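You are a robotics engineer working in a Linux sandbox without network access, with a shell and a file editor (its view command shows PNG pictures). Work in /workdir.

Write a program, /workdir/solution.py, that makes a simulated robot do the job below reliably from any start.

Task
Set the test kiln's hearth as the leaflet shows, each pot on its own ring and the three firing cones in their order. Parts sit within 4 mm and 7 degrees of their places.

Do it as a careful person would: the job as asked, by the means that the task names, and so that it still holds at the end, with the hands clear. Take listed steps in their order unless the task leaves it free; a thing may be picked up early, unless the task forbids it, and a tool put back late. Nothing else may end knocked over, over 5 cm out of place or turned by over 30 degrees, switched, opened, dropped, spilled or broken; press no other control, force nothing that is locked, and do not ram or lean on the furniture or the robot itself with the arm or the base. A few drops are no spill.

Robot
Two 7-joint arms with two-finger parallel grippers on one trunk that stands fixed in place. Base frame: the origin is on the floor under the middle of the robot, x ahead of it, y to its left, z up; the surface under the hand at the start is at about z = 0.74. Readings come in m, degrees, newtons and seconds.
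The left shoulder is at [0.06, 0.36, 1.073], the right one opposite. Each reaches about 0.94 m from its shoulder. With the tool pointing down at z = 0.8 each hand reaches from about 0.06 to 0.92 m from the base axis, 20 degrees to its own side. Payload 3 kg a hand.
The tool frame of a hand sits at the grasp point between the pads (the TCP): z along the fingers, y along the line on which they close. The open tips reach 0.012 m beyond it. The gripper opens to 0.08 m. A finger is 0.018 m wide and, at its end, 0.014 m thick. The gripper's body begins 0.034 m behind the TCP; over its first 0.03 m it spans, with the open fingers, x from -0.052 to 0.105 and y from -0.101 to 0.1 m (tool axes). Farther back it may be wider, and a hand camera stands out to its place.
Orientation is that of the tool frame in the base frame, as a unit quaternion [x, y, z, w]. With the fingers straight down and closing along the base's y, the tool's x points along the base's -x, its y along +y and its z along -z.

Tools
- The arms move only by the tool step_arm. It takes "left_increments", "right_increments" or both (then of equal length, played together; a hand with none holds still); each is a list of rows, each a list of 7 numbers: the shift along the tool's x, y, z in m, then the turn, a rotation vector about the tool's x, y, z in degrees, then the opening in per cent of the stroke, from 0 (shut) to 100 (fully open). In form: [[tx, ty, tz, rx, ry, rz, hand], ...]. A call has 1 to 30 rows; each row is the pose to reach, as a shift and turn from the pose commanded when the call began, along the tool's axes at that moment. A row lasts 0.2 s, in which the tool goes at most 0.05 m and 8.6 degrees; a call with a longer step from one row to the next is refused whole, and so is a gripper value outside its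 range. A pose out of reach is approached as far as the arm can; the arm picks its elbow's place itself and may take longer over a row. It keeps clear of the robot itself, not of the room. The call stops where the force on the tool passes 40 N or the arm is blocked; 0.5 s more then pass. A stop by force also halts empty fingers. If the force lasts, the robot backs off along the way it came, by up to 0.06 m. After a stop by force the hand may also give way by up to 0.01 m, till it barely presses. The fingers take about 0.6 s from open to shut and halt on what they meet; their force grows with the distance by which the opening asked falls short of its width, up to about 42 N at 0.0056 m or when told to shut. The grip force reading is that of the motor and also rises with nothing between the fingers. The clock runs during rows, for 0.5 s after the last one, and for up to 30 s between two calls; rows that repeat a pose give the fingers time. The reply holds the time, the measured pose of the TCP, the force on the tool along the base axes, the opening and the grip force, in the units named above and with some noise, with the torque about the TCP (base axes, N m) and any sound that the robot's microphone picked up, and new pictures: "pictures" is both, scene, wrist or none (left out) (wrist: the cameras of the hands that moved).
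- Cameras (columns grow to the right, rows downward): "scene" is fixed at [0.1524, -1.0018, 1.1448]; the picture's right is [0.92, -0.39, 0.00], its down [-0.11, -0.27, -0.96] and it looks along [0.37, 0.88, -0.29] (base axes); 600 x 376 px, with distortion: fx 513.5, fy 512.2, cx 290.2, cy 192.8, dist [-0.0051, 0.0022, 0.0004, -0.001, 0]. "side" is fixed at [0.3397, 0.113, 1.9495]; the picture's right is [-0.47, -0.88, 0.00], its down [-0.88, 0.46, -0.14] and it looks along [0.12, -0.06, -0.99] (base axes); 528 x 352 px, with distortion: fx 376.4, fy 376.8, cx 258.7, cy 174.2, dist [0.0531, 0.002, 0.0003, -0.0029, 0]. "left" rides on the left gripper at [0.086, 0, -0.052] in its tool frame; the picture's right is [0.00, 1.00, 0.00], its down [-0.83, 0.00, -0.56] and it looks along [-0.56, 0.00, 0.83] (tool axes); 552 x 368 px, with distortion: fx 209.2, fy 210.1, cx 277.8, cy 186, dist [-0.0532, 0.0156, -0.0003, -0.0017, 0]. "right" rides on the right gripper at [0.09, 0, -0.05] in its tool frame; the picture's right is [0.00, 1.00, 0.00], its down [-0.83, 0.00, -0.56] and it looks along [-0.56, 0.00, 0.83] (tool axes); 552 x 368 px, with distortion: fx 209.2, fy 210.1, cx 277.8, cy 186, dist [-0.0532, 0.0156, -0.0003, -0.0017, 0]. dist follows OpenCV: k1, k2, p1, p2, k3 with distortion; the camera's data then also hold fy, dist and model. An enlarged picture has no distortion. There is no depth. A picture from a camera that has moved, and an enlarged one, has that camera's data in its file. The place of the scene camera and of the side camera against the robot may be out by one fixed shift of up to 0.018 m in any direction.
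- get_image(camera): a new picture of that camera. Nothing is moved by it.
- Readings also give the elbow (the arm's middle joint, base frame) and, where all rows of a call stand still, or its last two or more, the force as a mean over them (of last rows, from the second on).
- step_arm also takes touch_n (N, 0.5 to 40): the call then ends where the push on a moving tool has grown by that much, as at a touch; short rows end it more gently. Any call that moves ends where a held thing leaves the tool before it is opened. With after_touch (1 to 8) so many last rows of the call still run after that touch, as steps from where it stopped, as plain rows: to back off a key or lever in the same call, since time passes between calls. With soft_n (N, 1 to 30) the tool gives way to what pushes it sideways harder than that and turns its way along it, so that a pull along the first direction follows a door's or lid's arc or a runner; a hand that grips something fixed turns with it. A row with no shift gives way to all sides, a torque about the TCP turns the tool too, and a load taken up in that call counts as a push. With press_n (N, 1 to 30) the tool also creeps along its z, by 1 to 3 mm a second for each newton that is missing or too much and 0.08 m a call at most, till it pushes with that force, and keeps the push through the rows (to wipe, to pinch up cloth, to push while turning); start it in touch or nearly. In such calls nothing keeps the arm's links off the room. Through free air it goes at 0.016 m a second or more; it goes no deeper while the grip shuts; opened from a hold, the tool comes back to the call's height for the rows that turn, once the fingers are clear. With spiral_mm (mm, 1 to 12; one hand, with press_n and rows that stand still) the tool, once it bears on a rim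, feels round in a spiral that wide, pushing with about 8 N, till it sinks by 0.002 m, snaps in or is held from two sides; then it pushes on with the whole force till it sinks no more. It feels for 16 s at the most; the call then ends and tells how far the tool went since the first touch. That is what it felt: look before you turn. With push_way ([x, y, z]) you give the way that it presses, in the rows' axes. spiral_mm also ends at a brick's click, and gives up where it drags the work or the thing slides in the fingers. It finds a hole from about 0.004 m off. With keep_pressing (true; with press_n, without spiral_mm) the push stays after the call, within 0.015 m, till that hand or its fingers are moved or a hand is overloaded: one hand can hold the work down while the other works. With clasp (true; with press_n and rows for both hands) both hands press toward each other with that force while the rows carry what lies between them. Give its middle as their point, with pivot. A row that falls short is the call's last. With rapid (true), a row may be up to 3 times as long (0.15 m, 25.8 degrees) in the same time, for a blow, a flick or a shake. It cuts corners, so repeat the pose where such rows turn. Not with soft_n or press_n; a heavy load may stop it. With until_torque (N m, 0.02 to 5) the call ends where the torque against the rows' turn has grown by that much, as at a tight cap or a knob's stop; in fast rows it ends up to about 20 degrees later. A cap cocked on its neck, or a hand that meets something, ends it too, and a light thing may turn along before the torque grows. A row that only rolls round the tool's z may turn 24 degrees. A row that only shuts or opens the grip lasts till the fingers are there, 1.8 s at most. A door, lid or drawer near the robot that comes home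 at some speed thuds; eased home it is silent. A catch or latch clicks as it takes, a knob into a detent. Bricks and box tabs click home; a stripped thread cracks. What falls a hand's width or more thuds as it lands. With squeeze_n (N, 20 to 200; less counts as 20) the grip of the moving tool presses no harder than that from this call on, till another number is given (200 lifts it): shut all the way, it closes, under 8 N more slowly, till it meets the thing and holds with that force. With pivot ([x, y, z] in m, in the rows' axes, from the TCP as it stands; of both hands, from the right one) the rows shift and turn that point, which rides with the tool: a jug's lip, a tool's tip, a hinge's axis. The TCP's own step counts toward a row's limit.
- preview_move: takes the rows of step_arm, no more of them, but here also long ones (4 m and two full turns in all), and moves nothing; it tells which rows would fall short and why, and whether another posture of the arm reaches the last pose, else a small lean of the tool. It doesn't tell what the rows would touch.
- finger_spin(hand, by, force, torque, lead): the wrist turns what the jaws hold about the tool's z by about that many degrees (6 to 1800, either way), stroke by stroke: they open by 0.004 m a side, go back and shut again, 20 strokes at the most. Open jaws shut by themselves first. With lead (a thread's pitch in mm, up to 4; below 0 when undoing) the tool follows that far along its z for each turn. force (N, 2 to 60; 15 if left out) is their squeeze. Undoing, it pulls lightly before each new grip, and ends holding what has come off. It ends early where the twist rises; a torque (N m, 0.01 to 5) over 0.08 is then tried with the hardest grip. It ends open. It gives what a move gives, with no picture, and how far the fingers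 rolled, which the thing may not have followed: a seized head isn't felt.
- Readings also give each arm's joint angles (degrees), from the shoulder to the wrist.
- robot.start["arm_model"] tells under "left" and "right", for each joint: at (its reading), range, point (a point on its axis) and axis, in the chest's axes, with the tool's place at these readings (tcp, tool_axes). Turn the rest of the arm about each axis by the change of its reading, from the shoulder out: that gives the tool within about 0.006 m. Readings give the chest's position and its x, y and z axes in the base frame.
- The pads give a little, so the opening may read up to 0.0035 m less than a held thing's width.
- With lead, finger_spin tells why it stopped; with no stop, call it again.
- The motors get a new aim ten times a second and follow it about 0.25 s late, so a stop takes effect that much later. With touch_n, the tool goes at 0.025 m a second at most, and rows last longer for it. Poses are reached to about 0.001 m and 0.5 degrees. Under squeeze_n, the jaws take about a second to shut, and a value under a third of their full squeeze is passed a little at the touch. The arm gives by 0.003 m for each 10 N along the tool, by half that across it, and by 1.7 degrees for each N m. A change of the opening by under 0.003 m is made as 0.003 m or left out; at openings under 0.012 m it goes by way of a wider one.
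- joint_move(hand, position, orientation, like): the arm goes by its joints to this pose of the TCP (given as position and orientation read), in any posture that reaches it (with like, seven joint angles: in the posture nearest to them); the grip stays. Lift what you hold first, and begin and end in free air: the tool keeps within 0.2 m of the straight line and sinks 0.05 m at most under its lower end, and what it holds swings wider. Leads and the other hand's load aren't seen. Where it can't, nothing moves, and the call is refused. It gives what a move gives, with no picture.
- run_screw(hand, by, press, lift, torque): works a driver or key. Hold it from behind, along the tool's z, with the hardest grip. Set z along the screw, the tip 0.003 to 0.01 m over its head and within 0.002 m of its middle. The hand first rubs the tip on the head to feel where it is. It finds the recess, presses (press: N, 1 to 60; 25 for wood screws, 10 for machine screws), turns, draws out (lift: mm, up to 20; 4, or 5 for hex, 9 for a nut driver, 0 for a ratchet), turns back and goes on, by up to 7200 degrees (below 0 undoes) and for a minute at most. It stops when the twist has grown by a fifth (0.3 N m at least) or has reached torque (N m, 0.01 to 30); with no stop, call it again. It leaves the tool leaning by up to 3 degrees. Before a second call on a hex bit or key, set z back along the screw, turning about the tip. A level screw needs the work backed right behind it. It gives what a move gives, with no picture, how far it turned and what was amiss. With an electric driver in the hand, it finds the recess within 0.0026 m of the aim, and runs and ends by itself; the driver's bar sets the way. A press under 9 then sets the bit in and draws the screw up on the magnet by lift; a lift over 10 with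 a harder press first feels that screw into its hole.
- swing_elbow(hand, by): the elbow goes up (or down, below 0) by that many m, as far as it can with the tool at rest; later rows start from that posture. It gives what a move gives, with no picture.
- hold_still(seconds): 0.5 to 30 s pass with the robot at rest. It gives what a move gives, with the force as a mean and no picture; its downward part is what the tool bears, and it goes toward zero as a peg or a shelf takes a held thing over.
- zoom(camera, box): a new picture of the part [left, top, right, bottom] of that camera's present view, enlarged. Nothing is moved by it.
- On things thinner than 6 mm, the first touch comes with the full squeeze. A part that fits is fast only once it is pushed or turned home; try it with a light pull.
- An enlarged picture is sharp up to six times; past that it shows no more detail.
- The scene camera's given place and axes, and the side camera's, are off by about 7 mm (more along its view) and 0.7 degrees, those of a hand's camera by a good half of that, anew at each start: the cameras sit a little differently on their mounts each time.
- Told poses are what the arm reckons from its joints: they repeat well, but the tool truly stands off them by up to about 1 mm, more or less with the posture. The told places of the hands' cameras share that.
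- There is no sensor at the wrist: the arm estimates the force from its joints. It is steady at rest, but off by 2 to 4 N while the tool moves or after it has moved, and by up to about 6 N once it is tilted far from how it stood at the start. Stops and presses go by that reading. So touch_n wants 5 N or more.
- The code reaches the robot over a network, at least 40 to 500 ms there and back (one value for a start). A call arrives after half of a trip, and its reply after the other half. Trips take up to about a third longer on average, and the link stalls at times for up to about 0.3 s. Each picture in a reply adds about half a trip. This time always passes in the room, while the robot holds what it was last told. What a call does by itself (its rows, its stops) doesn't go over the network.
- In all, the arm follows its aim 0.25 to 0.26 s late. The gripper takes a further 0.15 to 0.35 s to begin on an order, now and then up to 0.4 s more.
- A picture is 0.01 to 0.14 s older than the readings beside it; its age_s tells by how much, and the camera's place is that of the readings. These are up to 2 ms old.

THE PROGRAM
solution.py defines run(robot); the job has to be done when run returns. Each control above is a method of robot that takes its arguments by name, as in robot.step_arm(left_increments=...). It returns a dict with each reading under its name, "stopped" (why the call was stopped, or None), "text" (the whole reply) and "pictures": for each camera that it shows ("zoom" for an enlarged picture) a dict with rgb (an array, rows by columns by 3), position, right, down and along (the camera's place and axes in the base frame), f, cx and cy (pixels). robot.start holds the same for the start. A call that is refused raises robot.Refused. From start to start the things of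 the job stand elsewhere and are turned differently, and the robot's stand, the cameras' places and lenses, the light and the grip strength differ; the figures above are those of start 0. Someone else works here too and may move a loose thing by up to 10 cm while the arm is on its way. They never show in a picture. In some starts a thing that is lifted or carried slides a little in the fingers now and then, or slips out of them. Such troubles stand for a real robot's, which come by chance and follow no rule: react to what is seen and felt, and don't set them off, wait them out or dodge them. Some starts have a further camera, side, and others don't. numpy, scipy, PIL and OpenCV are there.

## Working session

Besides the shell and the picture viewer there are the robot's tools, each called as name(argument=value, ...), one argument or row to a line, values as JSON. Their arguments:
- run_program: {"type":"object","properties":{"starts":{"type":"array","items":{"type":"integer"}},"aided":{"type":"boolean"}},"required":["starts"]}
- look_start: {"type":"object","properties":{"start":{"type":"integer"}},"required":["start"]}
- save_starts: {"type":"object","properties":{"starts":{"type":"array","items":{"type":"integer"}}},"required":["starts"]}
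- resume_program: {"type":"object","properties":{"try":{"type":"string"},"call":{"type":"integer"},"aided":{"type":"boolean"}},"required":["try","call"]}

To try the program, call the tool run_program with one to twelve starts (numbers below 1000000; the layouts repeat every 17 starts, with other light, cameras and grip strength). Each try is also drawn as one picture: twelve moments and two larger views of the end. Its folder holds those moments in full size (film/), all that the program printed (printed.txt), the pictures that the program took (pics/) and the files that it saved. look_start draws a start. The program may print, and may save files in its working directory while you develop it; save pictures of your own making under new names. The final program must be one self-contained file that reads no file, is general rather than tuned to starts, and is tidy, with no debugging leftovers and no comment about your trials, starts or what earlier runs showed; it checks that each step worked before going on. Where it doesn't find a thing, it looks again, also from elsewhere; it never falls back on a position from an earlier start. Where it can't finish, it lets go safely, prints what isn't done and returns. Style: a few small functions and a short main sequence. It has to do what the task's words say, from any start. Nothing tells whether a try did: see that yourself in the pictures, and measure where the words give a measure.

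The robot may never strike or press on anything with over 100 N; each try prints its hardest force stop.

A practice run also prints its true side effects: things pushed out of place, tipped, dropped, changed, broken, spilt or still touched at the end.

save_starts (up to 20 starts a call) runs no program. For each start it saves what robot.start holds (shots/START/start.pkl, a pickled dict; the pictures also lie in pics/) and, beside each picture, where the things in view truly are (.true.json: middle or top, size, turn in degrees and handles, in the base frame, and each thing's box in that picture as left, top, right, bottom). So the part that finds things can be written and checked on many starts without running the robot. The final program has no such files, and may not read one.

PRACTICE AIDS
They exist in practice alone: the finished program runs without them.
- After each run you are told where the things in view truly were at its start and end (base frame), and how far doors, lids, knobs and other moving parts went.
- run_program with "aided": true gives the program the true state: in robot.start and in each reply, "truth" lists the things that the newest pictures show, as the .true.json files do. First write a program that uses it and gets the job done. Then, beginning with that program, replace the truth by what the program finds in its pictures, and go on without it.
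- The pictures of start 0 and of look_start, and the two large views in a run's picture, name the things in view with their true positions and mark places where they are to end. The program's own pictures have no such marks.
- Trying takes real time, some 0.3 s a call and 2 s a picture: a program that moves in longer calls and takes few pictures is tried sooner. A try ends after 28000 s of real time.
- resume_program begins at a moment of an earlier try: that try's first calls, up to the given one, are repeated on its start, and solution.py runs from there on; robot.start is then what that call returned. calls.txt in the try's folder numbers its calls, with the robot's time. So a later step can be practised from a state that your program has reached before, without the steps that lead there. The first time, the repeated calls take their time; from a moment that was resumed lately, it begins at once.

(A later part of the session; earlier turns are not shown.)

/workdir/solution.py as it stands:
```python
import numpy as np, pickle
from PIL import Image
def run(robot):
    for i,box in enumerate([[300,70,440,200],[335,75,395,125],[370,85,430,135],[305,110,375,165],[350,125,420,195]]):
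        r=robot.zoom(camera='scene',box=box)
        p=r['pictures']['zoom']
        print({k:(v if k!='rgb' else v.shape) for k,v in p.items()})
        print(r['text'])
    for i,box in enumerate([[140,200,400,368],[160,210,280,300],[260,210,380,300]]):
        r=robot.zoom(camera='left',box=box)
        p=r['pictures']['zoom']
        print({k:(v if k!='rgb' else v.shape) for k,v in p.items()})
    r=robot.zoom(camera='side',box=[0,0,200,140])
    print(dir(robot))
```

View /tmp/m1.png

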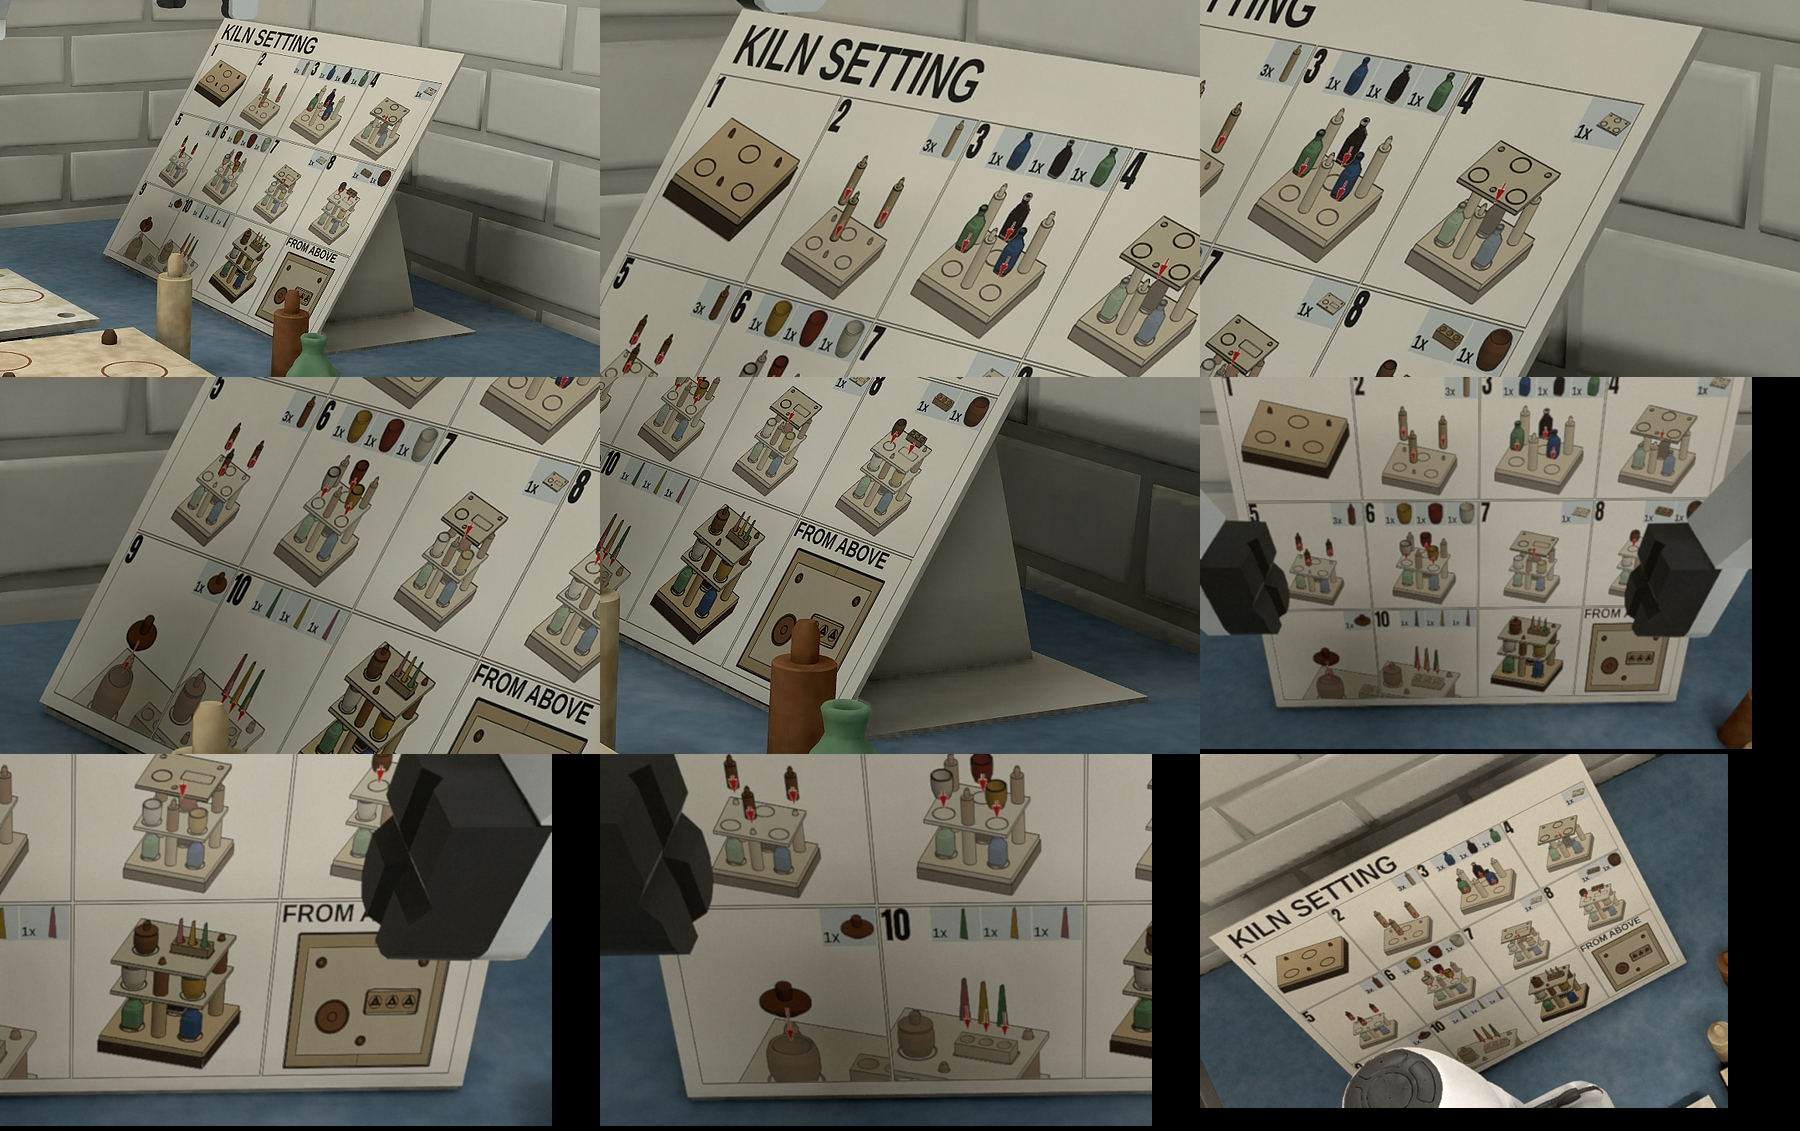

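View /workdir/runs/002_start0/film.png

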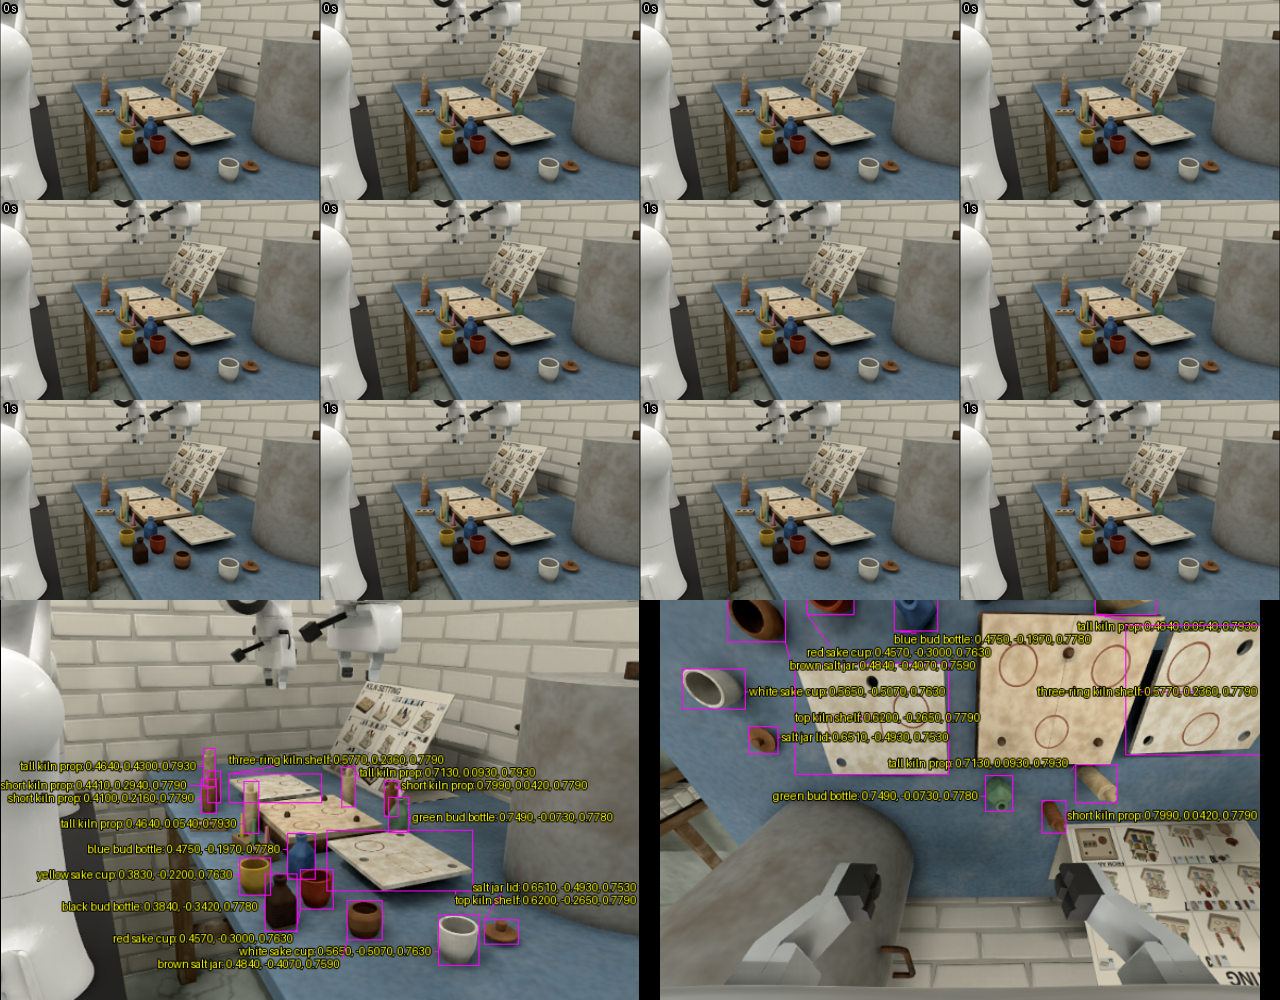

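```bash
cd /workdir; python3 -c "
import json,glob,pickle
for s in range(17):
    T={}
    for f in glob.glob(f'shots/{s}/pics/*.true.json'):
        for t in json.load(open(f))['things']:
            T[(t['name'],tuple(t['centre']))]=t
    d=pickle.load(open(f'shots/{s}/start.pkl','rb'))
    print('start',s,d['left_position'],d['right_position'],d['left_orientation'],d['right_orientation'],list(d['pictures']),d['chest position'],[ (p['rgb'].shape,p['f']) for p in d['pictures'].values()])
    if s<3:
      for k in sorted(T): print('   ',{a:b for a,b in T[k].items() if a!='box'})
    else: print('   ',sorted(set(k[0] for k in T)), set(tuple(t['size'])+tuple(t['foot_top_z']) for t in T.values()))
"
```

```text
start 0 [0.6146, 0.3159, 1.0261] [0.6074, -0.1376, 1.0789] [-0.001, 1.0, 0.0, 0.001] [0.0, 1.0, 0.0, 0.0] ['scene', 'right', 'left', 'side'] [0.0001, -0.0, 1.073] [((376, 600, 3), 513.5), ((368, 552, 3), 209.2), ((368, 552, 3), 209.2), ((352, 528, 3), 376.4)]
    {'name': 'black bud bottle', 'centre': [0.384, -0.342, 0.778], 'size': [0.038, 0.038, 0.076], 'yaw': 93.0, 'tilt': 0, 'foot_top_z': [0.74, 0.816]}
    {'name': 'blue bud bottle', 'centre': [0.475, -0.197, 0.778], 'size': [0.038, 0.038, 0.076], 'yaw': 37.0, 'tilt': 0, 'foot_top_z': [0.74, 0.816]}
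    {'name': 'brown salt jar', 'centre': [0.484, -0.407, 0.759], 'size': [0.048, 0.046, 0.038], 'yaw': 88.0, 'tilt': 0, 'foot_top_z': [0.74, 0.778]}
    {'name': 'green bud bottle', 'centre': [0.749, -0.073, 0.778], 'size': [0.038, 0.038, 0.076], 'yaw': 137.0, 'tilt': 0, 'foot_top_z': [0.74, 0.816]}
    {'name': 'red sake cup', 'centre': [0.457, -0.3, 0.763], 'size': [0.05, 0.048, 0.046], 'yaw': 154.0, 'tilt': 0, 'foot_top_z': [0.74, 0.786]}
    {'name': 'salt jar lid', 'centre': [0.651, -0.493, 0.753], 'size': [0.046, 0.046, 0.026], 'yaw': 178.0, 'tilt': 0, 'foot_top_z': [0.74, 0.766]}
    {'name': 'short kiln prop', 'centre': [0.41, 0.216, 0.779], 'size': [0.03, 0.03, 0.079], 'yaw': -105.0, 'tilt': 0, 'foot_top_z': [0.74, 0.819]}
    {'name': 'short kiln prop', 'centre': [0.441, 0.294, 0.779], 'size': [0.03, 0.03, 0.079], 'yaw': 46.0, 'tilt': 0, 'foot_top_z': [0.74, 0.819]}
    {'name': 'short kiln prop', 'centre': [0.799, 0.042, 0.779], 'size': [0.03, 0.03, 0.079], 'yaw': -106.0, 'tilt': 0, 'foot_top_z': [0.74, 0.819]}
    {'name': 'tall kiln prop', 'centre': [0.464, 0.054, 0.793], 'size': [0.03, 0.03, 0.107], 'yaw': -160.0, 'tilt': 0, 'foot_top_z': [0.74, 0.847]}
    {'name': 'tall kiln prop', 'centre': [0.464, 0.43, 0.793], 'size': [0.03, 0.03, 0.107], 'yaw': 45.0, 'tilt': 0, 'foot_top_z': [0.74, 0.847]}
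    {'name': 'tall kiln prop', 'centre': [0.713, 0.093, 0.793], 'size': [0.03, 0.03, 0.107], 'yaw': -66.0, 'tilt': 0, 'foot_top_z': [0.74, 0.847]}
    {'name': 'three-ring kiln shelf', 'centre': [0.577, 0.236, 0.779], 'size': [0.2, 0.164, 0.008], 'yaw': -87.0, 'tilt': 0, 'foot_top_z': [0.775, 0.783]}
    {'name': 'top kiln shelf', 'centre': [0.62, -0.265, 0.779], 'size': [0.2, 0.164, 0.008], 'yaw': -90.0, 'tilt': 0, 'foot_top_z': [0.775, 0.783]}
    {'name': 'white sake cup', 'centre': [0.565, -0.507, 0.763], 'size': [0.05, 0.048, 0.046], 'yaw': 172.0, 'tilt': 0, 'foot_top_z': [0.74, 0.786]}
    {'name': 'yellow sake cup', 'centre': [0.383, -0.22, 0.763], 'size': [0.05, 0.048, 0.046], 'yaw': 3.0, 'tilt': 0, 'foot_top_z': [0.74, 0.786]}
start 1 [0.6327, 0.2446, 1.093] [0.6169, -0.2467, 1.0215] [0.0, 1.0, 0.0, 0.0] [0.003, 1.0, 0.001, -0.002] ['scene', 'right', 'left', 'side'] [-0.0, 0.0001, 1.073] [((376, 600, 3), 466.8), ((368, 552, 3), 209.2), ((368, 552, 3), 209.2), ((352, 528, 3), 287.7)]
    {'name': 'black bud bottle', 'centre': [0.373, -0.152, 0.778], 'size': [0.038, 0.038, 0.076], 'yaw': 109.0, 'tilt': 0, 'foot_top_z': [0.74, 0.816]}
    {'name': 'blue bud bottle', 'centre': [0.75, -0.006, 0.778], 'size': [0.038, 0.038, 0.076], 'yaw': 158.0, 'tilt': 0, 'foot_top_z': [0.74, 0.816]}
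    {'name': 'brown salt jar', 'centre': [0.619, -0.436, 0.759], 'size': [0.048, 0.046, 0.038], 'yaw': -10.0, 'tilt': 0, 'foot_top_z': [0.74, 0.778]}
    {'name': 'green bud bottle', 'centre': [0.5, -0.213, 0.778], 'size': [0.038, 0.038, 0.076], 'yaw': -69.0, 'tilt': 0, 'foot_top_z': [0.74, 0.816]}
    {'name': 'red sake cup', 'centre': [0.447, -0.429, 0.763], 'size': [0.05, 0.048, 0.046], 'yaw': -137.0, 'tilt': 0, 'foot_top_z': [0.74, 0.786]}
    {'name': 'salt jar lid', 'centre': [0.688, -0.339, 0.753], 'size': [0.046, 0.046, 0.026], 'yaw': 59.0, 'tilt': 0, 'foot_top_z': [0.74, 0.766]}
    {'name': 'short kiln prop', 'centre': [0.4, 0.19, 0.779], 'size': [0.03, 0.03, 0.079], 'yaw': -18.0, 'tilt': 0, 'foot_top_z': [0.74, 0.819]}
    {'name': 'short kiln prop', 'centre': [0.455, 0.285, 0.779], 'size': [0.03, 0.03, 0.079], 'yaw': 7.0, 'tilt': 0, 'foot_top_z': [0.74, 0.819]}
    {'name': 'short kiln prop', 'centre': [0.568, 0.185, 0.779], 'size': [0.03, 0.03, 0.079], 'yaw': -26.0, 'tilt': 0, 'foot_top_z': [0.74, 0.819]}
    {'name': 'tall kiln prop', 'centre': [0.38, 0.465, 0.793], 'size': [0.03, 0.03, 0.107], 'yaw': 152.0, 'tilt': 0, 'foot_top_z': [0.74, 0.847]}
    {'name': 'tall kiln prop', 'centre': [0.457, 0.108, 0.793], 'size': [0.03, 0.03, 0.107], 'yaw': -40.0, 'tilt': 0, 'foot_top_z': [0.74, 0.847]}
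    {'name': 'tall kiln prop', 'centre': [0.54, 0.239, 0.793], 'size': [0.03, 0.03, 0.107], 'yaw': -58.0, 'tilt': 0, 'foot_top_z': [0.74, 0.847]}
    {'name': 'three-ring kiln shelf', 'centre': [0.672, 0.347, 0.779], 'size': [0.2, 0.164, 0.008], 'yaw': -84.0, 'tilt': 0, 'foot_top_z': [0.775, 0.783]}
    {'name': 'top kiln shelf', 'centre': [0.632, -0.236, 0.779], 'size': [0.2, 0.164, 0.008], 'yaw': -91.0, 'tilt': 0, 'foot_top_z': [0.775, 0.783]}
    {'name': 'white sake cup', 'centre': [0.387, -0.327, 0.763], 'size': [0.05, 0.048, 0.046], 'yaw': 47.0, 'tilt': 0, 'foot_top_z': [0.74, 0.786]}
    {'name': 'yellow sake cup', 'centre': [0.472, -0.134, 0.763], 'size': [0.05, 0.048, 0.046], 'yaw': 68.0, 'tilt': 0, 'foot_top_z': [0.74, 0.786]}
start 2 [0.5462, 0.1731, 1.0036] [0.5127, -0.3586, 1.0615] [0.0, 1.0, 0.0, -0.001] [0.0, 1.0, 0.0, 0.001] ['scene', 'right', 'left', 'side'] [-0.0001, 0.0, 1.0729] [((376, 600, 3), 506.3), ((368, 552, 3), 209.2), ((368, 552, 3), 209.2), ((352, 528, 3), 361.2)]
    {'name': 'black bud bottle', 'centre': [0.724, -0.524, 0.778], 'size': [0.038, 0.038, 0.076], 'yaw': -176.0, 'tilt': 0, 'foot_top_z': [0.74, 0.816]}
    {'name': 'blue bud bottle', 'centre': [0.837, -0.149, 0.778], 'size': [0.038, 0.038, 0.076], 'yaw': 104.0, 'tilt': 0, 'foot_top_z': [0.74, 0.816]}
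    {'name': 'brown salt jar', 'centre': [0.561, -0.509, 0.759], 'size': [0.048, 0.046, 0.038], 'yaw': 102.0, 'tilt': 0, 'foot_top_z': [0.74, 0.778]}
    {'name': 'green bud bottle', 'centre': [0.652, -0.524, 0.778], 'size': [0.038, 0.038, 0.076], 'yaw': 154.0, 'tilt': 0, 'foot_top_z': [0.74, 0.816]}
    {'name': 'red sake cup', 'centre': [0.518, -0.216, 0.763], 'size': [0.05, 0.048, 0.046], 'yaw': -85.0, 'tilt': 0, 'foot_top_z': [0.74, 0.786]}
    {'name': 'salt jar lid', 'centre': [0.739, -0.44, 0.753], 'size': [0.046, 0.046, 0.026], 'yaw': 137.0, 'tilt': 0, 'foot_top_z': [0.74, 0.766]}
    {'name': 'short kiln prop', 'centre': [0.506, 0.012, 0.779], 'size': [0.03, 0.03, 0.079], 'yaw': 13.0, 'tilt': 0, 'foot_top_z': [0.74, 0.819]}
    {'name': 'short kiln prop', 'centre': [0.536, 0.136, 0.779], 'size': [0.03, 0.03, 0.079], 'yaw': 156.0, 'tilt': 0, 'foot_top_z': [0.74, 0.819]}
    {'name': 'short kiln prop', 'centre': [0.608, 0.388, 0.779], 'size': [0.03, 0.03, 0.079], 'yaw': 107.0, 'tilt': 0, 'foot_top_z': [0.74, 0.819]}
    {'name': 'tall kiln prop', 'centre': [0.434, 0.315, 0.793], 'size': [0.03, 0.03, 0.107], 'yaw': -46.0, 'tilt': 0, 'foot_top_z': [0.74, 0.847]}
    {'name': 'tall kiln prop', 'centre': [0.506, 0.323, 0.793], 'size': [0.03, 0.03, 0.107], 'yaw': 1.0, 'tilt': 0, 'foot_top_z': [0.74, 0.847]}
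    {'name': 'tall kiln prop', 'centre': [0.758, 0.048, 0.793], 'size': [0.03, 0.03, 0.107], 'yaw': -113.0, 'tilt': 0, 'foot_top_z': [0.74, 0.847]}
    {'name': 'three-ring kiln shelf', 'centre': [0.711, 0.218, 0.779], 'size': [0.2, 0.164, 0.008], 'yaw': -67.0, 'tilt': 0, 'foot_top_z': [0.775, 0.783]}
    {'name': 'top kiln shelf', 'centre': [0.67, -0.315, 0.779], 'size': [0.2, 0.164, 0.008], 'yaw': -90.0, 'tilt': 0, 'foot_top_z': [0.775, 0.783]}
    {'name': 'white sake cup', 'centre': [0.527, -0.374, 0.763], 'size': [0.05, 0.048, 0.046], 'yaw': 35.0, 'tilt': 0, 'foot_top_z': [0.74, 0.786]}
    {'name': 'yellow sake cup', 'centre': [0.537, -0.293, 0.763], 'size': [0.05, 0.048, 0.046], 'yaw': 24.0, 'tilt': 0, 'foot_top_z': [0.74, 0.786]}
start 3 [0.4512, 0.285, 1.0535] [0.6109, -0.147, 1.0482] [-0.001, 1.0, 0.0, 0.001] [0.0, 1.0, 0.0, 0.0] ['scene', 'right', 'left', 'side'] [-0.0003, 0.0, 1.0731] [((376, 600, 3), 513.5), ((368, 552, 3), 209.2), ((368, 552, 3), 209.2), ((352, 528, 3), 280.9)]
    ['black bud bottle', 'blue bud bottle', 'brown salt jar', 'green bud bottle', 'red sake cup', 'salt jar lid', 'short kiln prop', 'tall kiln prop', 'three-ring kiln shelf', 'top kiln shelf', 'white sake cup', 'yellow sake cup'] {(0.03, 0.03, 0.107, 0.74, 0.847), (0.2, 0.164, 0.008, 0.775, 0.783), (0.03, 0.03, 0.079, 0.74, 0.819), (0.05, 0.048, 0.046, 0.74, 0.786), (0.038, 0.038, 0.076, 0.74, 0.816), (0.048, 0.046, 0.038, 0.74, 0.778), (0.046, 0.046, 0.026, 0.74, 0.766)}
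start 4 [0.4792, 0.0803, 1.0506] [0.5204, -0.3002, 1.0258] [-0.002, 1.0, -0.001, 0.001] [-0.001, 1.0, 0.0, 0.0] ['scene', 'right', 'left', 'side'] [-0.0001, 0.0, 1.0728] [((376, 600, 3), 513.5), ((368, 552, 3), 209.2), ((368, 552, 3), 209.2), ((352, 528, 3), 423.5)]
    ['black bud bottle', 'blue bud bottle', 'brown salt jar', 'green bud bottle', 'red sake cup', 'salt jar lid', 'short kiln prop', 'tall kiln prop', 'three-ring kiln shelf', 'top kiln shelf', 'white sake cup', 'yellow sake cup'] {(0.03, 0.03, 0.107, 0.74, 0.847), (0.2, 0.164, 0.008, 0.775, 0.783), (0.03, 0.03, 0.079, 0.74, 0.819), (0.05, 0.048, 0.046, 0.74, 0.786), (0.038, 0.038, 0.076, 0.74, 0.816), (0.048, 0.046, 0.038, 0.74, 0.778), (0.046, 0.046, 0.026, 0.74, 0.766)}
start 5 [0.5689, 0.1694, 1.006] [0.5413, -0.3178, 1.0011] [0.0, 1.0, 0.0, 0.0] [0.0, 1.0, 0.0, 0.0] ['scene', 'right', 'left', 'side'] [0.0, 0.0, 1.073] [((376, 600, 3), 471.6), ((368, 552, 3), 209.2), ((368, 552, 3), 209.2), ((352, 528, 3), 473.2)]
    ['black bud bottle', 'blue bud bottle', 'brown salt jar', 'green bud bottle', 'red sake cup', 'salt jar lid', 'short kiln prop', 'tall kiln prop', 'three-ring kiln shelf', 'top kiln shelf', 'white sake cup', 'yellow sake cup'] {(0.03, 0.03, 0.107, 0.74, 0.847), (0.2, 0.164, 0.008, 0.775, 0.783), (0.03, 0.03, 0.079, 0.74, 0.819), (0.05, 0.048, 0.046, 0.74, 0.786), (0.038, 0.038, 0.076, 0.74, 0.816), (0.048, 0.046, 0.038, 0.74, 0.778), (0.046, 0.046, 0.026, 0.74, 0.766)}
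start 6 [0.653, 0.2411, 1.0877] [0.5264, -0.3277, 1.0291] [0.0, 1.0, 0.0, 0.0] [-0.003, 1.0, 0.0, -0.001] ['scene', 'right', 'left', 'side'] [0.0001, -0.0, 1.0728] [((376, 600, 3), 513.5), ((368, 552, 3), 209.2), ((368, 552, 3), 209.2), ((352, 528, 3), 368.2)]
    ['black bud bottle', 'blue bud bottle', 'brown salt jar', 'green bud bottle', 'red sake cup', 'salt jar lid', 'short kiln prop', 'tall kiln prop', 'three-ring kiln shelf', 'top kiln shelf', 'white sake cup', 'yellow sake cup'] {(0.03, 0.03, 0.107, 0.74, 0.847), (0.2, 0.164, 0.008, 0.775, 0.783), (0.03, 0.03, 0.079, 0.74, 0.819), (0.05, 0.048, 0.046, 0.74, 0.786), (0.038, 0.038, 0.076, 0.74, 0.816), (0.048, 0.046, 0.038, 0.74, 0.778), (0.046, 0.046, 0.026, 0.74, 0.766)}
start 7 [0.5833, 0.2813, 1.0223] [0.4851, -0.1855, 0.9986] [0.0, 1.0, 0.0, 0.0] [0.0, 1.0, 0.0, 0.0] ['scene', 'right', 'left', 'side'] [0.0001, 0.0, 1.073] [((376, 600, 3), 513.5), ((368, 552, 3), 209.2), ((368, 552, 3), 209.2), ((352, 528, 3), 423.3)]
    ['black bud bottle', 'blue bud bottle', 'brown salt jar', 'green bud bottle', 'red sake cup', 'salt jar lid', 'short kiln prop', 'tall kiln prop', 'three-ring kiln shelf', 'top kiln shelf', 'white sake cup', 'yellow sake cup'] {(0.03, 0.03, 0.107, 0.74, 0.847), (0.2, 0.164, 0.008, 0.775, 0.783), (0.03, 0.03, 0.079, 0.74, 0.819), (0.05, 0.048, 0.046, 0.74, 0.786), (0.038, 0.038, 0.076, 0.74, 0.816), (0.048, 0.046, 0.038, 0.74, 0.778), (0.046, 0.046, 0.026, 0.74, 0.766)}
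start 8 [0.5122, 0.1062, 1.0924] [0.5558, -0.4078, 1.105] [0.0, 1.0, 0.0, 0.0] [-0.001, 1.0, -0.002, -0.001] ['scene', 'right', 'left', 'side'] [-0.0, 0.0001, 1.0731] [((376, 600, 3), 513.5), ((368, 552, 3), 209.2), ((368, 552, 3), 209.2), ((352, 528, 3), 241.8)]
    ['black bud bottle', 'blue bud bottle', 'brown salt jar', 'green bud bottle', 'red sake cup', 'salt jar lid', 'short kiln prop', 'tall kiln prop', 'three-ring kiln shelf', 'top kiln shelf', 'white sake cup', 'yellow sake cup'] {(0.03, 0.03, 0.107, 0.74, 0.847), (0.2, 0.164, 0.008, 0.775, 0.783), (0.03, 0.03, 0.079, 0.74, 0.819), (0.05, 0.048, 0.046, 0.74, 0.786), (0.038, 0.038, 0.076, 0.74, 0.816), (0.048, 0.046, 0.038, 0.74, 0.778), (0.046, 0.046, 0.026, 0.74, 0.766)}
start 9 [0.6295, 0.2111, 1.0326] [0.5281, -0.383, 1.0023] [0.0, 1.0, 0.0, -0.001] [0.0, 1.0, 0.0, 0.0] ['scene', 'right', 'left', 'side'] [-0.0001, -0.0, 1.073] [((376, 600, 3), 513.5), ((368, 552, 3), 209.2), ((368, 552, 3), 209.2), ((352, 528, 3), 406.9)]
    ['black bud bottle', 'blue bud bottle', 'brown salt jar', 'green bud bottle', 'red sake cup', 'salt jar lid', 'short kiln prop', 'tall kiln prop', 'three-ring kiln shelf', 'top kiln shelf', 'white sake cup', 'yellow sake cup'] {(0.03, 0.03, 0.107, 0.74, 0.847), (0.2, 0.164, 0.008, 0.775, 0.783), (0.03, 0.03, 0.079, 0.74, 0.819), (0.05, 0.048, 0.046, 0.74, 0.786), (0.038, 0.038, 0.076, 0.74, 0.816), (0.048, 0.046, 0.038, 0.74, 0.778), (0.046, 0.046, 0.026, 0.74, 0.766)}
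start 10 [0.6085, 0.3008, 1.1035] [0.6522, -0.2369, 1.0894] [0.001, 1.0, 0.0, 0.0] [0.0, 1.0, 0.0, 0.0] ['scene', 'right', 'left', 'side'] [0.0002, -0.0001, 1.0732] [((376, 600, 3), 456.2), ((368, 552, 3), 209.2), ((368, 552, 3), 209.2), ((352, 528, 3), 473.2)]
    ['black bud bottle', 'blue bud bottle', 'brown salt jar', 'green bud bottle', 'red sake cup', 'salt jar lid', 'short kiln prop', 'tall kiln prop', 'three-ring kiln shelf', 'top kiln shelf', 'white sake cup', 'yellow sake cup'] {(0.03, 0.03, 0.107, 0.74, 0.847), (0.2, 0.164, 0.008, 0.775, 0.783), (0.03, 0.03, 0.079, 0.74, 0.819), (0.05, 0.048, 0.046, 0.74, 0.786), (0.038, 0.038, 0.076, 0.74, 0.816), (0.048, 0.046, 0.038, 0.74, 0.778), (0.046, 0.046, 0.026, 0.74, 0.766)}
start 11 [0.5214, 0.0972, 1.0794] [0.5879, -0.3026, 1.0587] [0.0, 1.0, 0.001, 0.0] [0.0, 1.0, 0.0, 0.0] ['scene', 'right', 'left', 'side'] [-0.0001, 0.0, 1.073] [((376, 600, 3), 513.5), ((368, 552, 3), 209.2), ((368, 552, 3), 209.2), ((352, 528, 3), 292.0)]
    ['black bud bottle', 'blue bud bottle', 'brown salt jar', 'green bud bottle', 'red sake cup', 'salt jar lid', 'short kiln prop', 'tall kiln prop', 'three-ring kiln shelf', 'top kiln shelf', 'white sake cup', 'yellow sake cup'] {(0.03, 0.03, 0.107, 0.74, 0.847), (0.2, 0.164, 0.008, 0.775, 0.783), (0.03, 0.03, 0.079, 0.74, 0.819), (0.05, 0.048, 0.046, 0.74, 0.786), (0.038, 0.038, 0.076, 0.74, 0.816), (0.048, 0.046, 0.038, 0.74, 0.778), (0.046, 0.046, 0.026, 0.74, 0.766)}
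start 12 [0.5827, 0.1812, 1.0912] [0.6005, -0.2458, 1.0845] [0.0, 1.0, 0.0, 0.001] [-0.001, 1.0, -0.001, -0.001] ['scene', 'right', 'left', 'side'] [-0.0001, -0.0001, 1.0729] [((376, 600, 3), 465.2), ((368, 552, 3), 209.2), ((368, 552, 3), 209.2), ((352, 528, 3), 376.3)]
    ['black bud bottle', 'blue bud bottle', 'brown salt jar', 'green bud bottle', 'red sake cup', 'salt jar lid', 'short kiln prop', 'tall kiln prop', 'three-ring kiln shelf', 'top kiln shelf', 'white sake cup', 'yellow sake cup'] {(0.03, 0.03, 0.107, 0.74, 0.847), (0.2, 0.164, 0.008, 0.775, 0.783), (0.03, 0.03, 0.079, 0.74, 0.819), (0.05, 0.048, 0.046, 0.74, 0.786), (0.038, 0.038, 0.076, 0.74, 0.816), (0.048, 0.046, 0.038, 0.74, 0.778), (0.046, 0.046, 0.026, 0.74, 0.766)}
start 13 [0.616, 0.1862, 1.0273] [0.4991, -0.3678, 1.0674] [0.0, 1.0, 0.0, 0.0] [-0.001, 1.0, -0.002, 0.0] ['scene', 'right', 'left', 'side'] [-0.0, -0.0001, 1.073] [((376, 600, 3), 513.5), ((368, 552, 3), 209.2), ((368, 552, 3), 209.2), ((352, 528, 3), 374.8)]
    ['black bud bottle', 'blue bud bottle', 'brown salt jar', 'green bud bottle', 'red sake cup', 'salt jar lid', 'short kiln prop', 'tall kiln prop', 'three-ring kiln shelf', 'top kiln shelf', 'white sake cup', 'yellow sake cup'] {(0.03, 0.03, 0.107, 0.74, 0.847), (0.2, 0.164, 0.008, 0.775, 0.783), (0.03, 0.03, 0.079, 0.74, 0.819), (0.05, 0.048, 0.046, 0.74, 0.786), (0.038, 0.038, 0.076, 0.74, 0.816), (0.048, 0.046, 0.038, 0.74, 0.778), (0.046, 0.046, 0.026, 0.74, 0.766)}
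start 14 [0.6343, 0.1153, 1.0382] [0.4225, -0.2962, 1.044] [0.001, 1.0, 0.0, 0.0] [0.0, 1.0, 0.0, 0.001] ['scene', 'right', 'left', 'side'] [-0.0001, 0.0, 1.0731] [((376, 600, 3), 513.5), ((368, 552, 3), 209.2), ((368, 552, 3), 209.2), ((352, 528, 3), 368.5)]
    ['black bud bottle', 'blue bud bottle', 'brown salt jar', 'green bud bottle', 'red sake cup', 'salt jar lid', 'short kiln prop', 'tall kiln prop', 'three-ring kiln shelf', 'top kiln shelf', 'white sake cup', 'yellow sake cup'] {(0.03, 0.03, 0.107, 0.74, 0.847), (0.2, 0.164, 0.008, 0.775, 0.783), (0.03, 0.03, 0.079, 0.74, 0.819), (0.05, 0.048, 0.046, 0.74, 0.786), (0.038, 0.038, 0.076, 0.74, 0.816), (0.048, 0.046, 0.038, 0.74, 0.778), (0.046, 0.046, 0.026, 0.74, 0.766)}
start 15 [0.6202, 0.2027, 1.0134] [0.6129, -0.2703, 1.0739] [0.0, 1.0, 0.0, 0.0] [0.0, 1.0, 0.0, 0.0] ['scene', 'right', 'left', 'side'] [0.0, 0.0001, 1.073] [((376, 600, 3), 513.5), ((368, 552, 3), 209.2), ((368, 552, 3), 209.2), ((352, 528, 3), 473.2)]
    ['black bud bottle', 'blue bud bottle', 'brown salt jar', 'green bud bottle', 'red sake cup', 'salt jar lid', 'short kiln prop', 'tall kiln prop', 'three-ring kiln shelf', 'top kiln shelf', 'white sake cup', 'yellow sake cup'] {(0.03, 0.03, 0.107, 0.74, 0.847), (0.2, 0.164, 0.008, 0.775, 0.783), (0.03, 0.03, 0.079, 0.74, 0.819), (0.05, 0.048, 0.046, 0.74, 0.786), (0.038, 0.038, 0.076, 0.74, 0.816), (0.048, 0.046, 0.038, 0.74, 0.778), (0.046, 0.046, 0.026, 0.74, 0.766)}
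start 16 [0.6597, 0.1358, 1.0201] [0.5584, -0.3789, 1.1019] [0.0, 1.0, 0.0, 0.0] [0.0, 1.0, 0.0, 0.0] ['scene', 'right', 'left', 'side'] [-0.0001, 0.0001, 1.0728] [((376, 600, 3), 513.5), ((368, 552, 3), 209.2), ((368, 552, 3), 209.2), ((352, 528, 3), 347.8)]
    ['black bud bottle', 'blue bud bottle', 'brown salt jar', 'green bud bottle', 'red sake cup', 'salt jar lid', 'short kiln prop', 'tall kiln prop', 'three-ring kiln shelf', 'top kiln shelf', 'white sake cup', 'yellow sake cup'] {(0.03, 0.03, 0.107, 0.74, 0.847), (0.2, 0.164, 0.008, 0.775, 0.783), (0.03, 0.03, 0.079, 0.74, 0.819), (0.05, 0.048, 0.046, 0.74, 0.786), (0.038, 0.038, 0.076, 0.74, 0.816), (0.048, 0.046, 0.038, 0.74, 0.778), (0.046, 0.046, 0.026, 0.74, 0.766)}
```

```bash
cd /workdir; python3 -c "
from PIL import Image
import glob,os
W=Image.new('RGB',(600*3,400*3))
k=0
for i in range(17):
    f=f'shots/{i}/pics/000_side.png'
    if os.path.exists(f) and k<9:
        W.paste(Image.open(f).resize((600,400)),(600*(k%3),400*(k//3)));k+=1
W.save('/tmp/m1.png')
"
```

```text
(no output)
```

View /tmp/m1.png

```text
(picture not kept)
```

```bash
cd /workdir; mkdir -p dev; cat > dev/base.py <<'E'
import numpy as np, pickle, cv2
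from scipy.spatial.transform import Rotation as Rot

DOWN = np.diag([-1.0, 1.0, -1.0])
def rz(a): return Rot.from_euler('z', a, degrees=True).as_matrix()
def ry(a): return Rot.from_euler('y', a, degrees=True).as_matrix()
def rx(a): return Rot.from_euler('x', a, degrees=True).as_matrix()
def ori(yaw=0, pitch=0):
    """pitch>0: fingers point forward (along yaw)"""
    return rz(yaw) @ ry(-pitch) @ DOWN

class B:
    def __init__(s, robot):
        s.r = robot; s.last = robot.start; s.grip = {'left': 100, 'right': 100}; s.log = []
    def pose(s, h):
        return np.array(s.last[h + '_position']), Rot.from_quat(s.last[h + '_orientation']).as_matrix()
    def rows(s, h, p, R, n, grip):
        p0, R0 = s.pose(h)
        d = R0.T @ (np.array(p) - p0); w = Rot.from_matrix(R0.T @ R).as_rotvec(degrees=True)
        return [[*map(float, d * k / n), *map(float, w * k / n), grip] for k in range(1, n + 1)]
    def count(s, h, p, R, step):
        p0, R0 = s.pose(h)
        return int(max(1, np.ceil(np.linalg.norm(np.array(p) - p0) / step), np.ceil(np.degrees(Rot.from_matrix(R0.T @ R).magnitude()) / 8)))
    def go(s, h, p, R=None, grip=None, step=0.04, hold=1, **kw):
        if R is None: R = s.pose(h)[1]
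        if grip is not None: s.grip[h] = grip
        n = min(s.count(h, p, R, step), 30 - hold)
        rows = s.rows(h, p, R, n, s.grip[h]); rows += [rows[-1]] * hold
        s.last = s.r.step_arm(**{h + '_increments': rows}, **kw)
        q, Q = s.pose(h)
        print(h, 'go', np.round(p, 4), 'err', np.round((q - p) * 1000, 1), round(np.degrees(Rot.from_matrix(Q.T @ R).magnitude()), 2), s.last['stopped'], s.last[h + '_force'], s.last[h + '_opening'], s.last[h + '_joint angles'])
        return s.last
    def go2(s, tl, tr, step=0.04, hold=1, **kw):
        n = min(max(s.count('left', *tl, step), s.count('right', *tr, step)), 30 - hold)
        a = s.rows('left', *tl, n, s.grip['left']); b = s.rows('right', *tr, n, s.grip['right'])
        s.last = s.r.step_arm(left_increments=a + [a[-1]] * hold, right_increments=b + [b[-1]] * hold, **kw)
        for h, (p, R) in (('left', tl), ('right', tr)):
            q, Q = s.pose(h)
            print(h, 'go2', np.round(p, 4), 'err', np.round((q - p) * 1000, 1), round(np.degrees(Rot.from_matrix(Q.T @ R).magnitude()), 2), s.last['stopped'], s.last[h + '_force'], s.last[h + '_joint angles'])
        return s.last
    def keep(s, h, pic, tag):
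        s.log.append(dict(tag=tag, hand=h, pose=s.pose(h) if h in ('left', 'right') else None, pic=pic))
        pickle.dump(s.log, open('log.pkl', 'wb'))
        return pic
    def img(s, h, tag=''):
        r = s.r.get_image(camera=h)
        return s.keep(h, r['pictures'][h], tag)
    def zoom(s, h, box, tag=''):
        r = s.r.zoom(camera=h, box=[int(v) for v in box])
        return s.keep(h, r['pictures']['zoom'], tag)
    def zoom_at(s, h, P, k, tag=''):
        p, R = s.pose(h)
        c = p + R @ np.array([0.086, 0, -0.052] if h == 'left' else [0.09, 0, -0.05])
        q = np.array([[0, 1, 0], [-.826, 0, -.563], [-.563, 0, .826]]) @ R.T @ (np.array(P) - c)
        u, v = 277.8 + 209.2 * q[0] / q[2], 186 + 210 * q[1] / q[2]
        w, hh = 276 / k, 184 / k
        u = np.clip(u, w, 552 - w); v = np.clip(v, hh, 368 - hh)
        return s.zoom(h, [u - w, v - hh, u + w, v + hh], tag)
E
cat > dev/e1.py <<'E'
def run(robot):
    b = B(robot)
    print(robot.start.keys())
    print([t['name'] for t in robot.start.get('truth', [])])
    b.go2(([0.66, 0.33, 1.12], ori(0, 0)), ([0.5, -0.35, 1.08], ori(0, 0)))
    b.img('left')
    r = b.go('left', [0.72, 0.33, 1.15], ori(0, -10))
    b.img('left')
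    b.go('left', [0.45, 0.3, 1.05], ori(0, -25))
    r = b.img('left')
    b.go('right', [0.42, -0.05, 0.92], ori(0, -25))
    r = robot.get_image(camera='right'); print(r.keys()); print(r['text']); print(r.get('truth'))
    for P in ([0.43, -0.06, 0.78], [0.37, 0.07, 0.75]):
        b.zoom_at('right', P, 3)
E
cat dev/base.py dev/e1.py > solution.py
```

```text
(no output)
```

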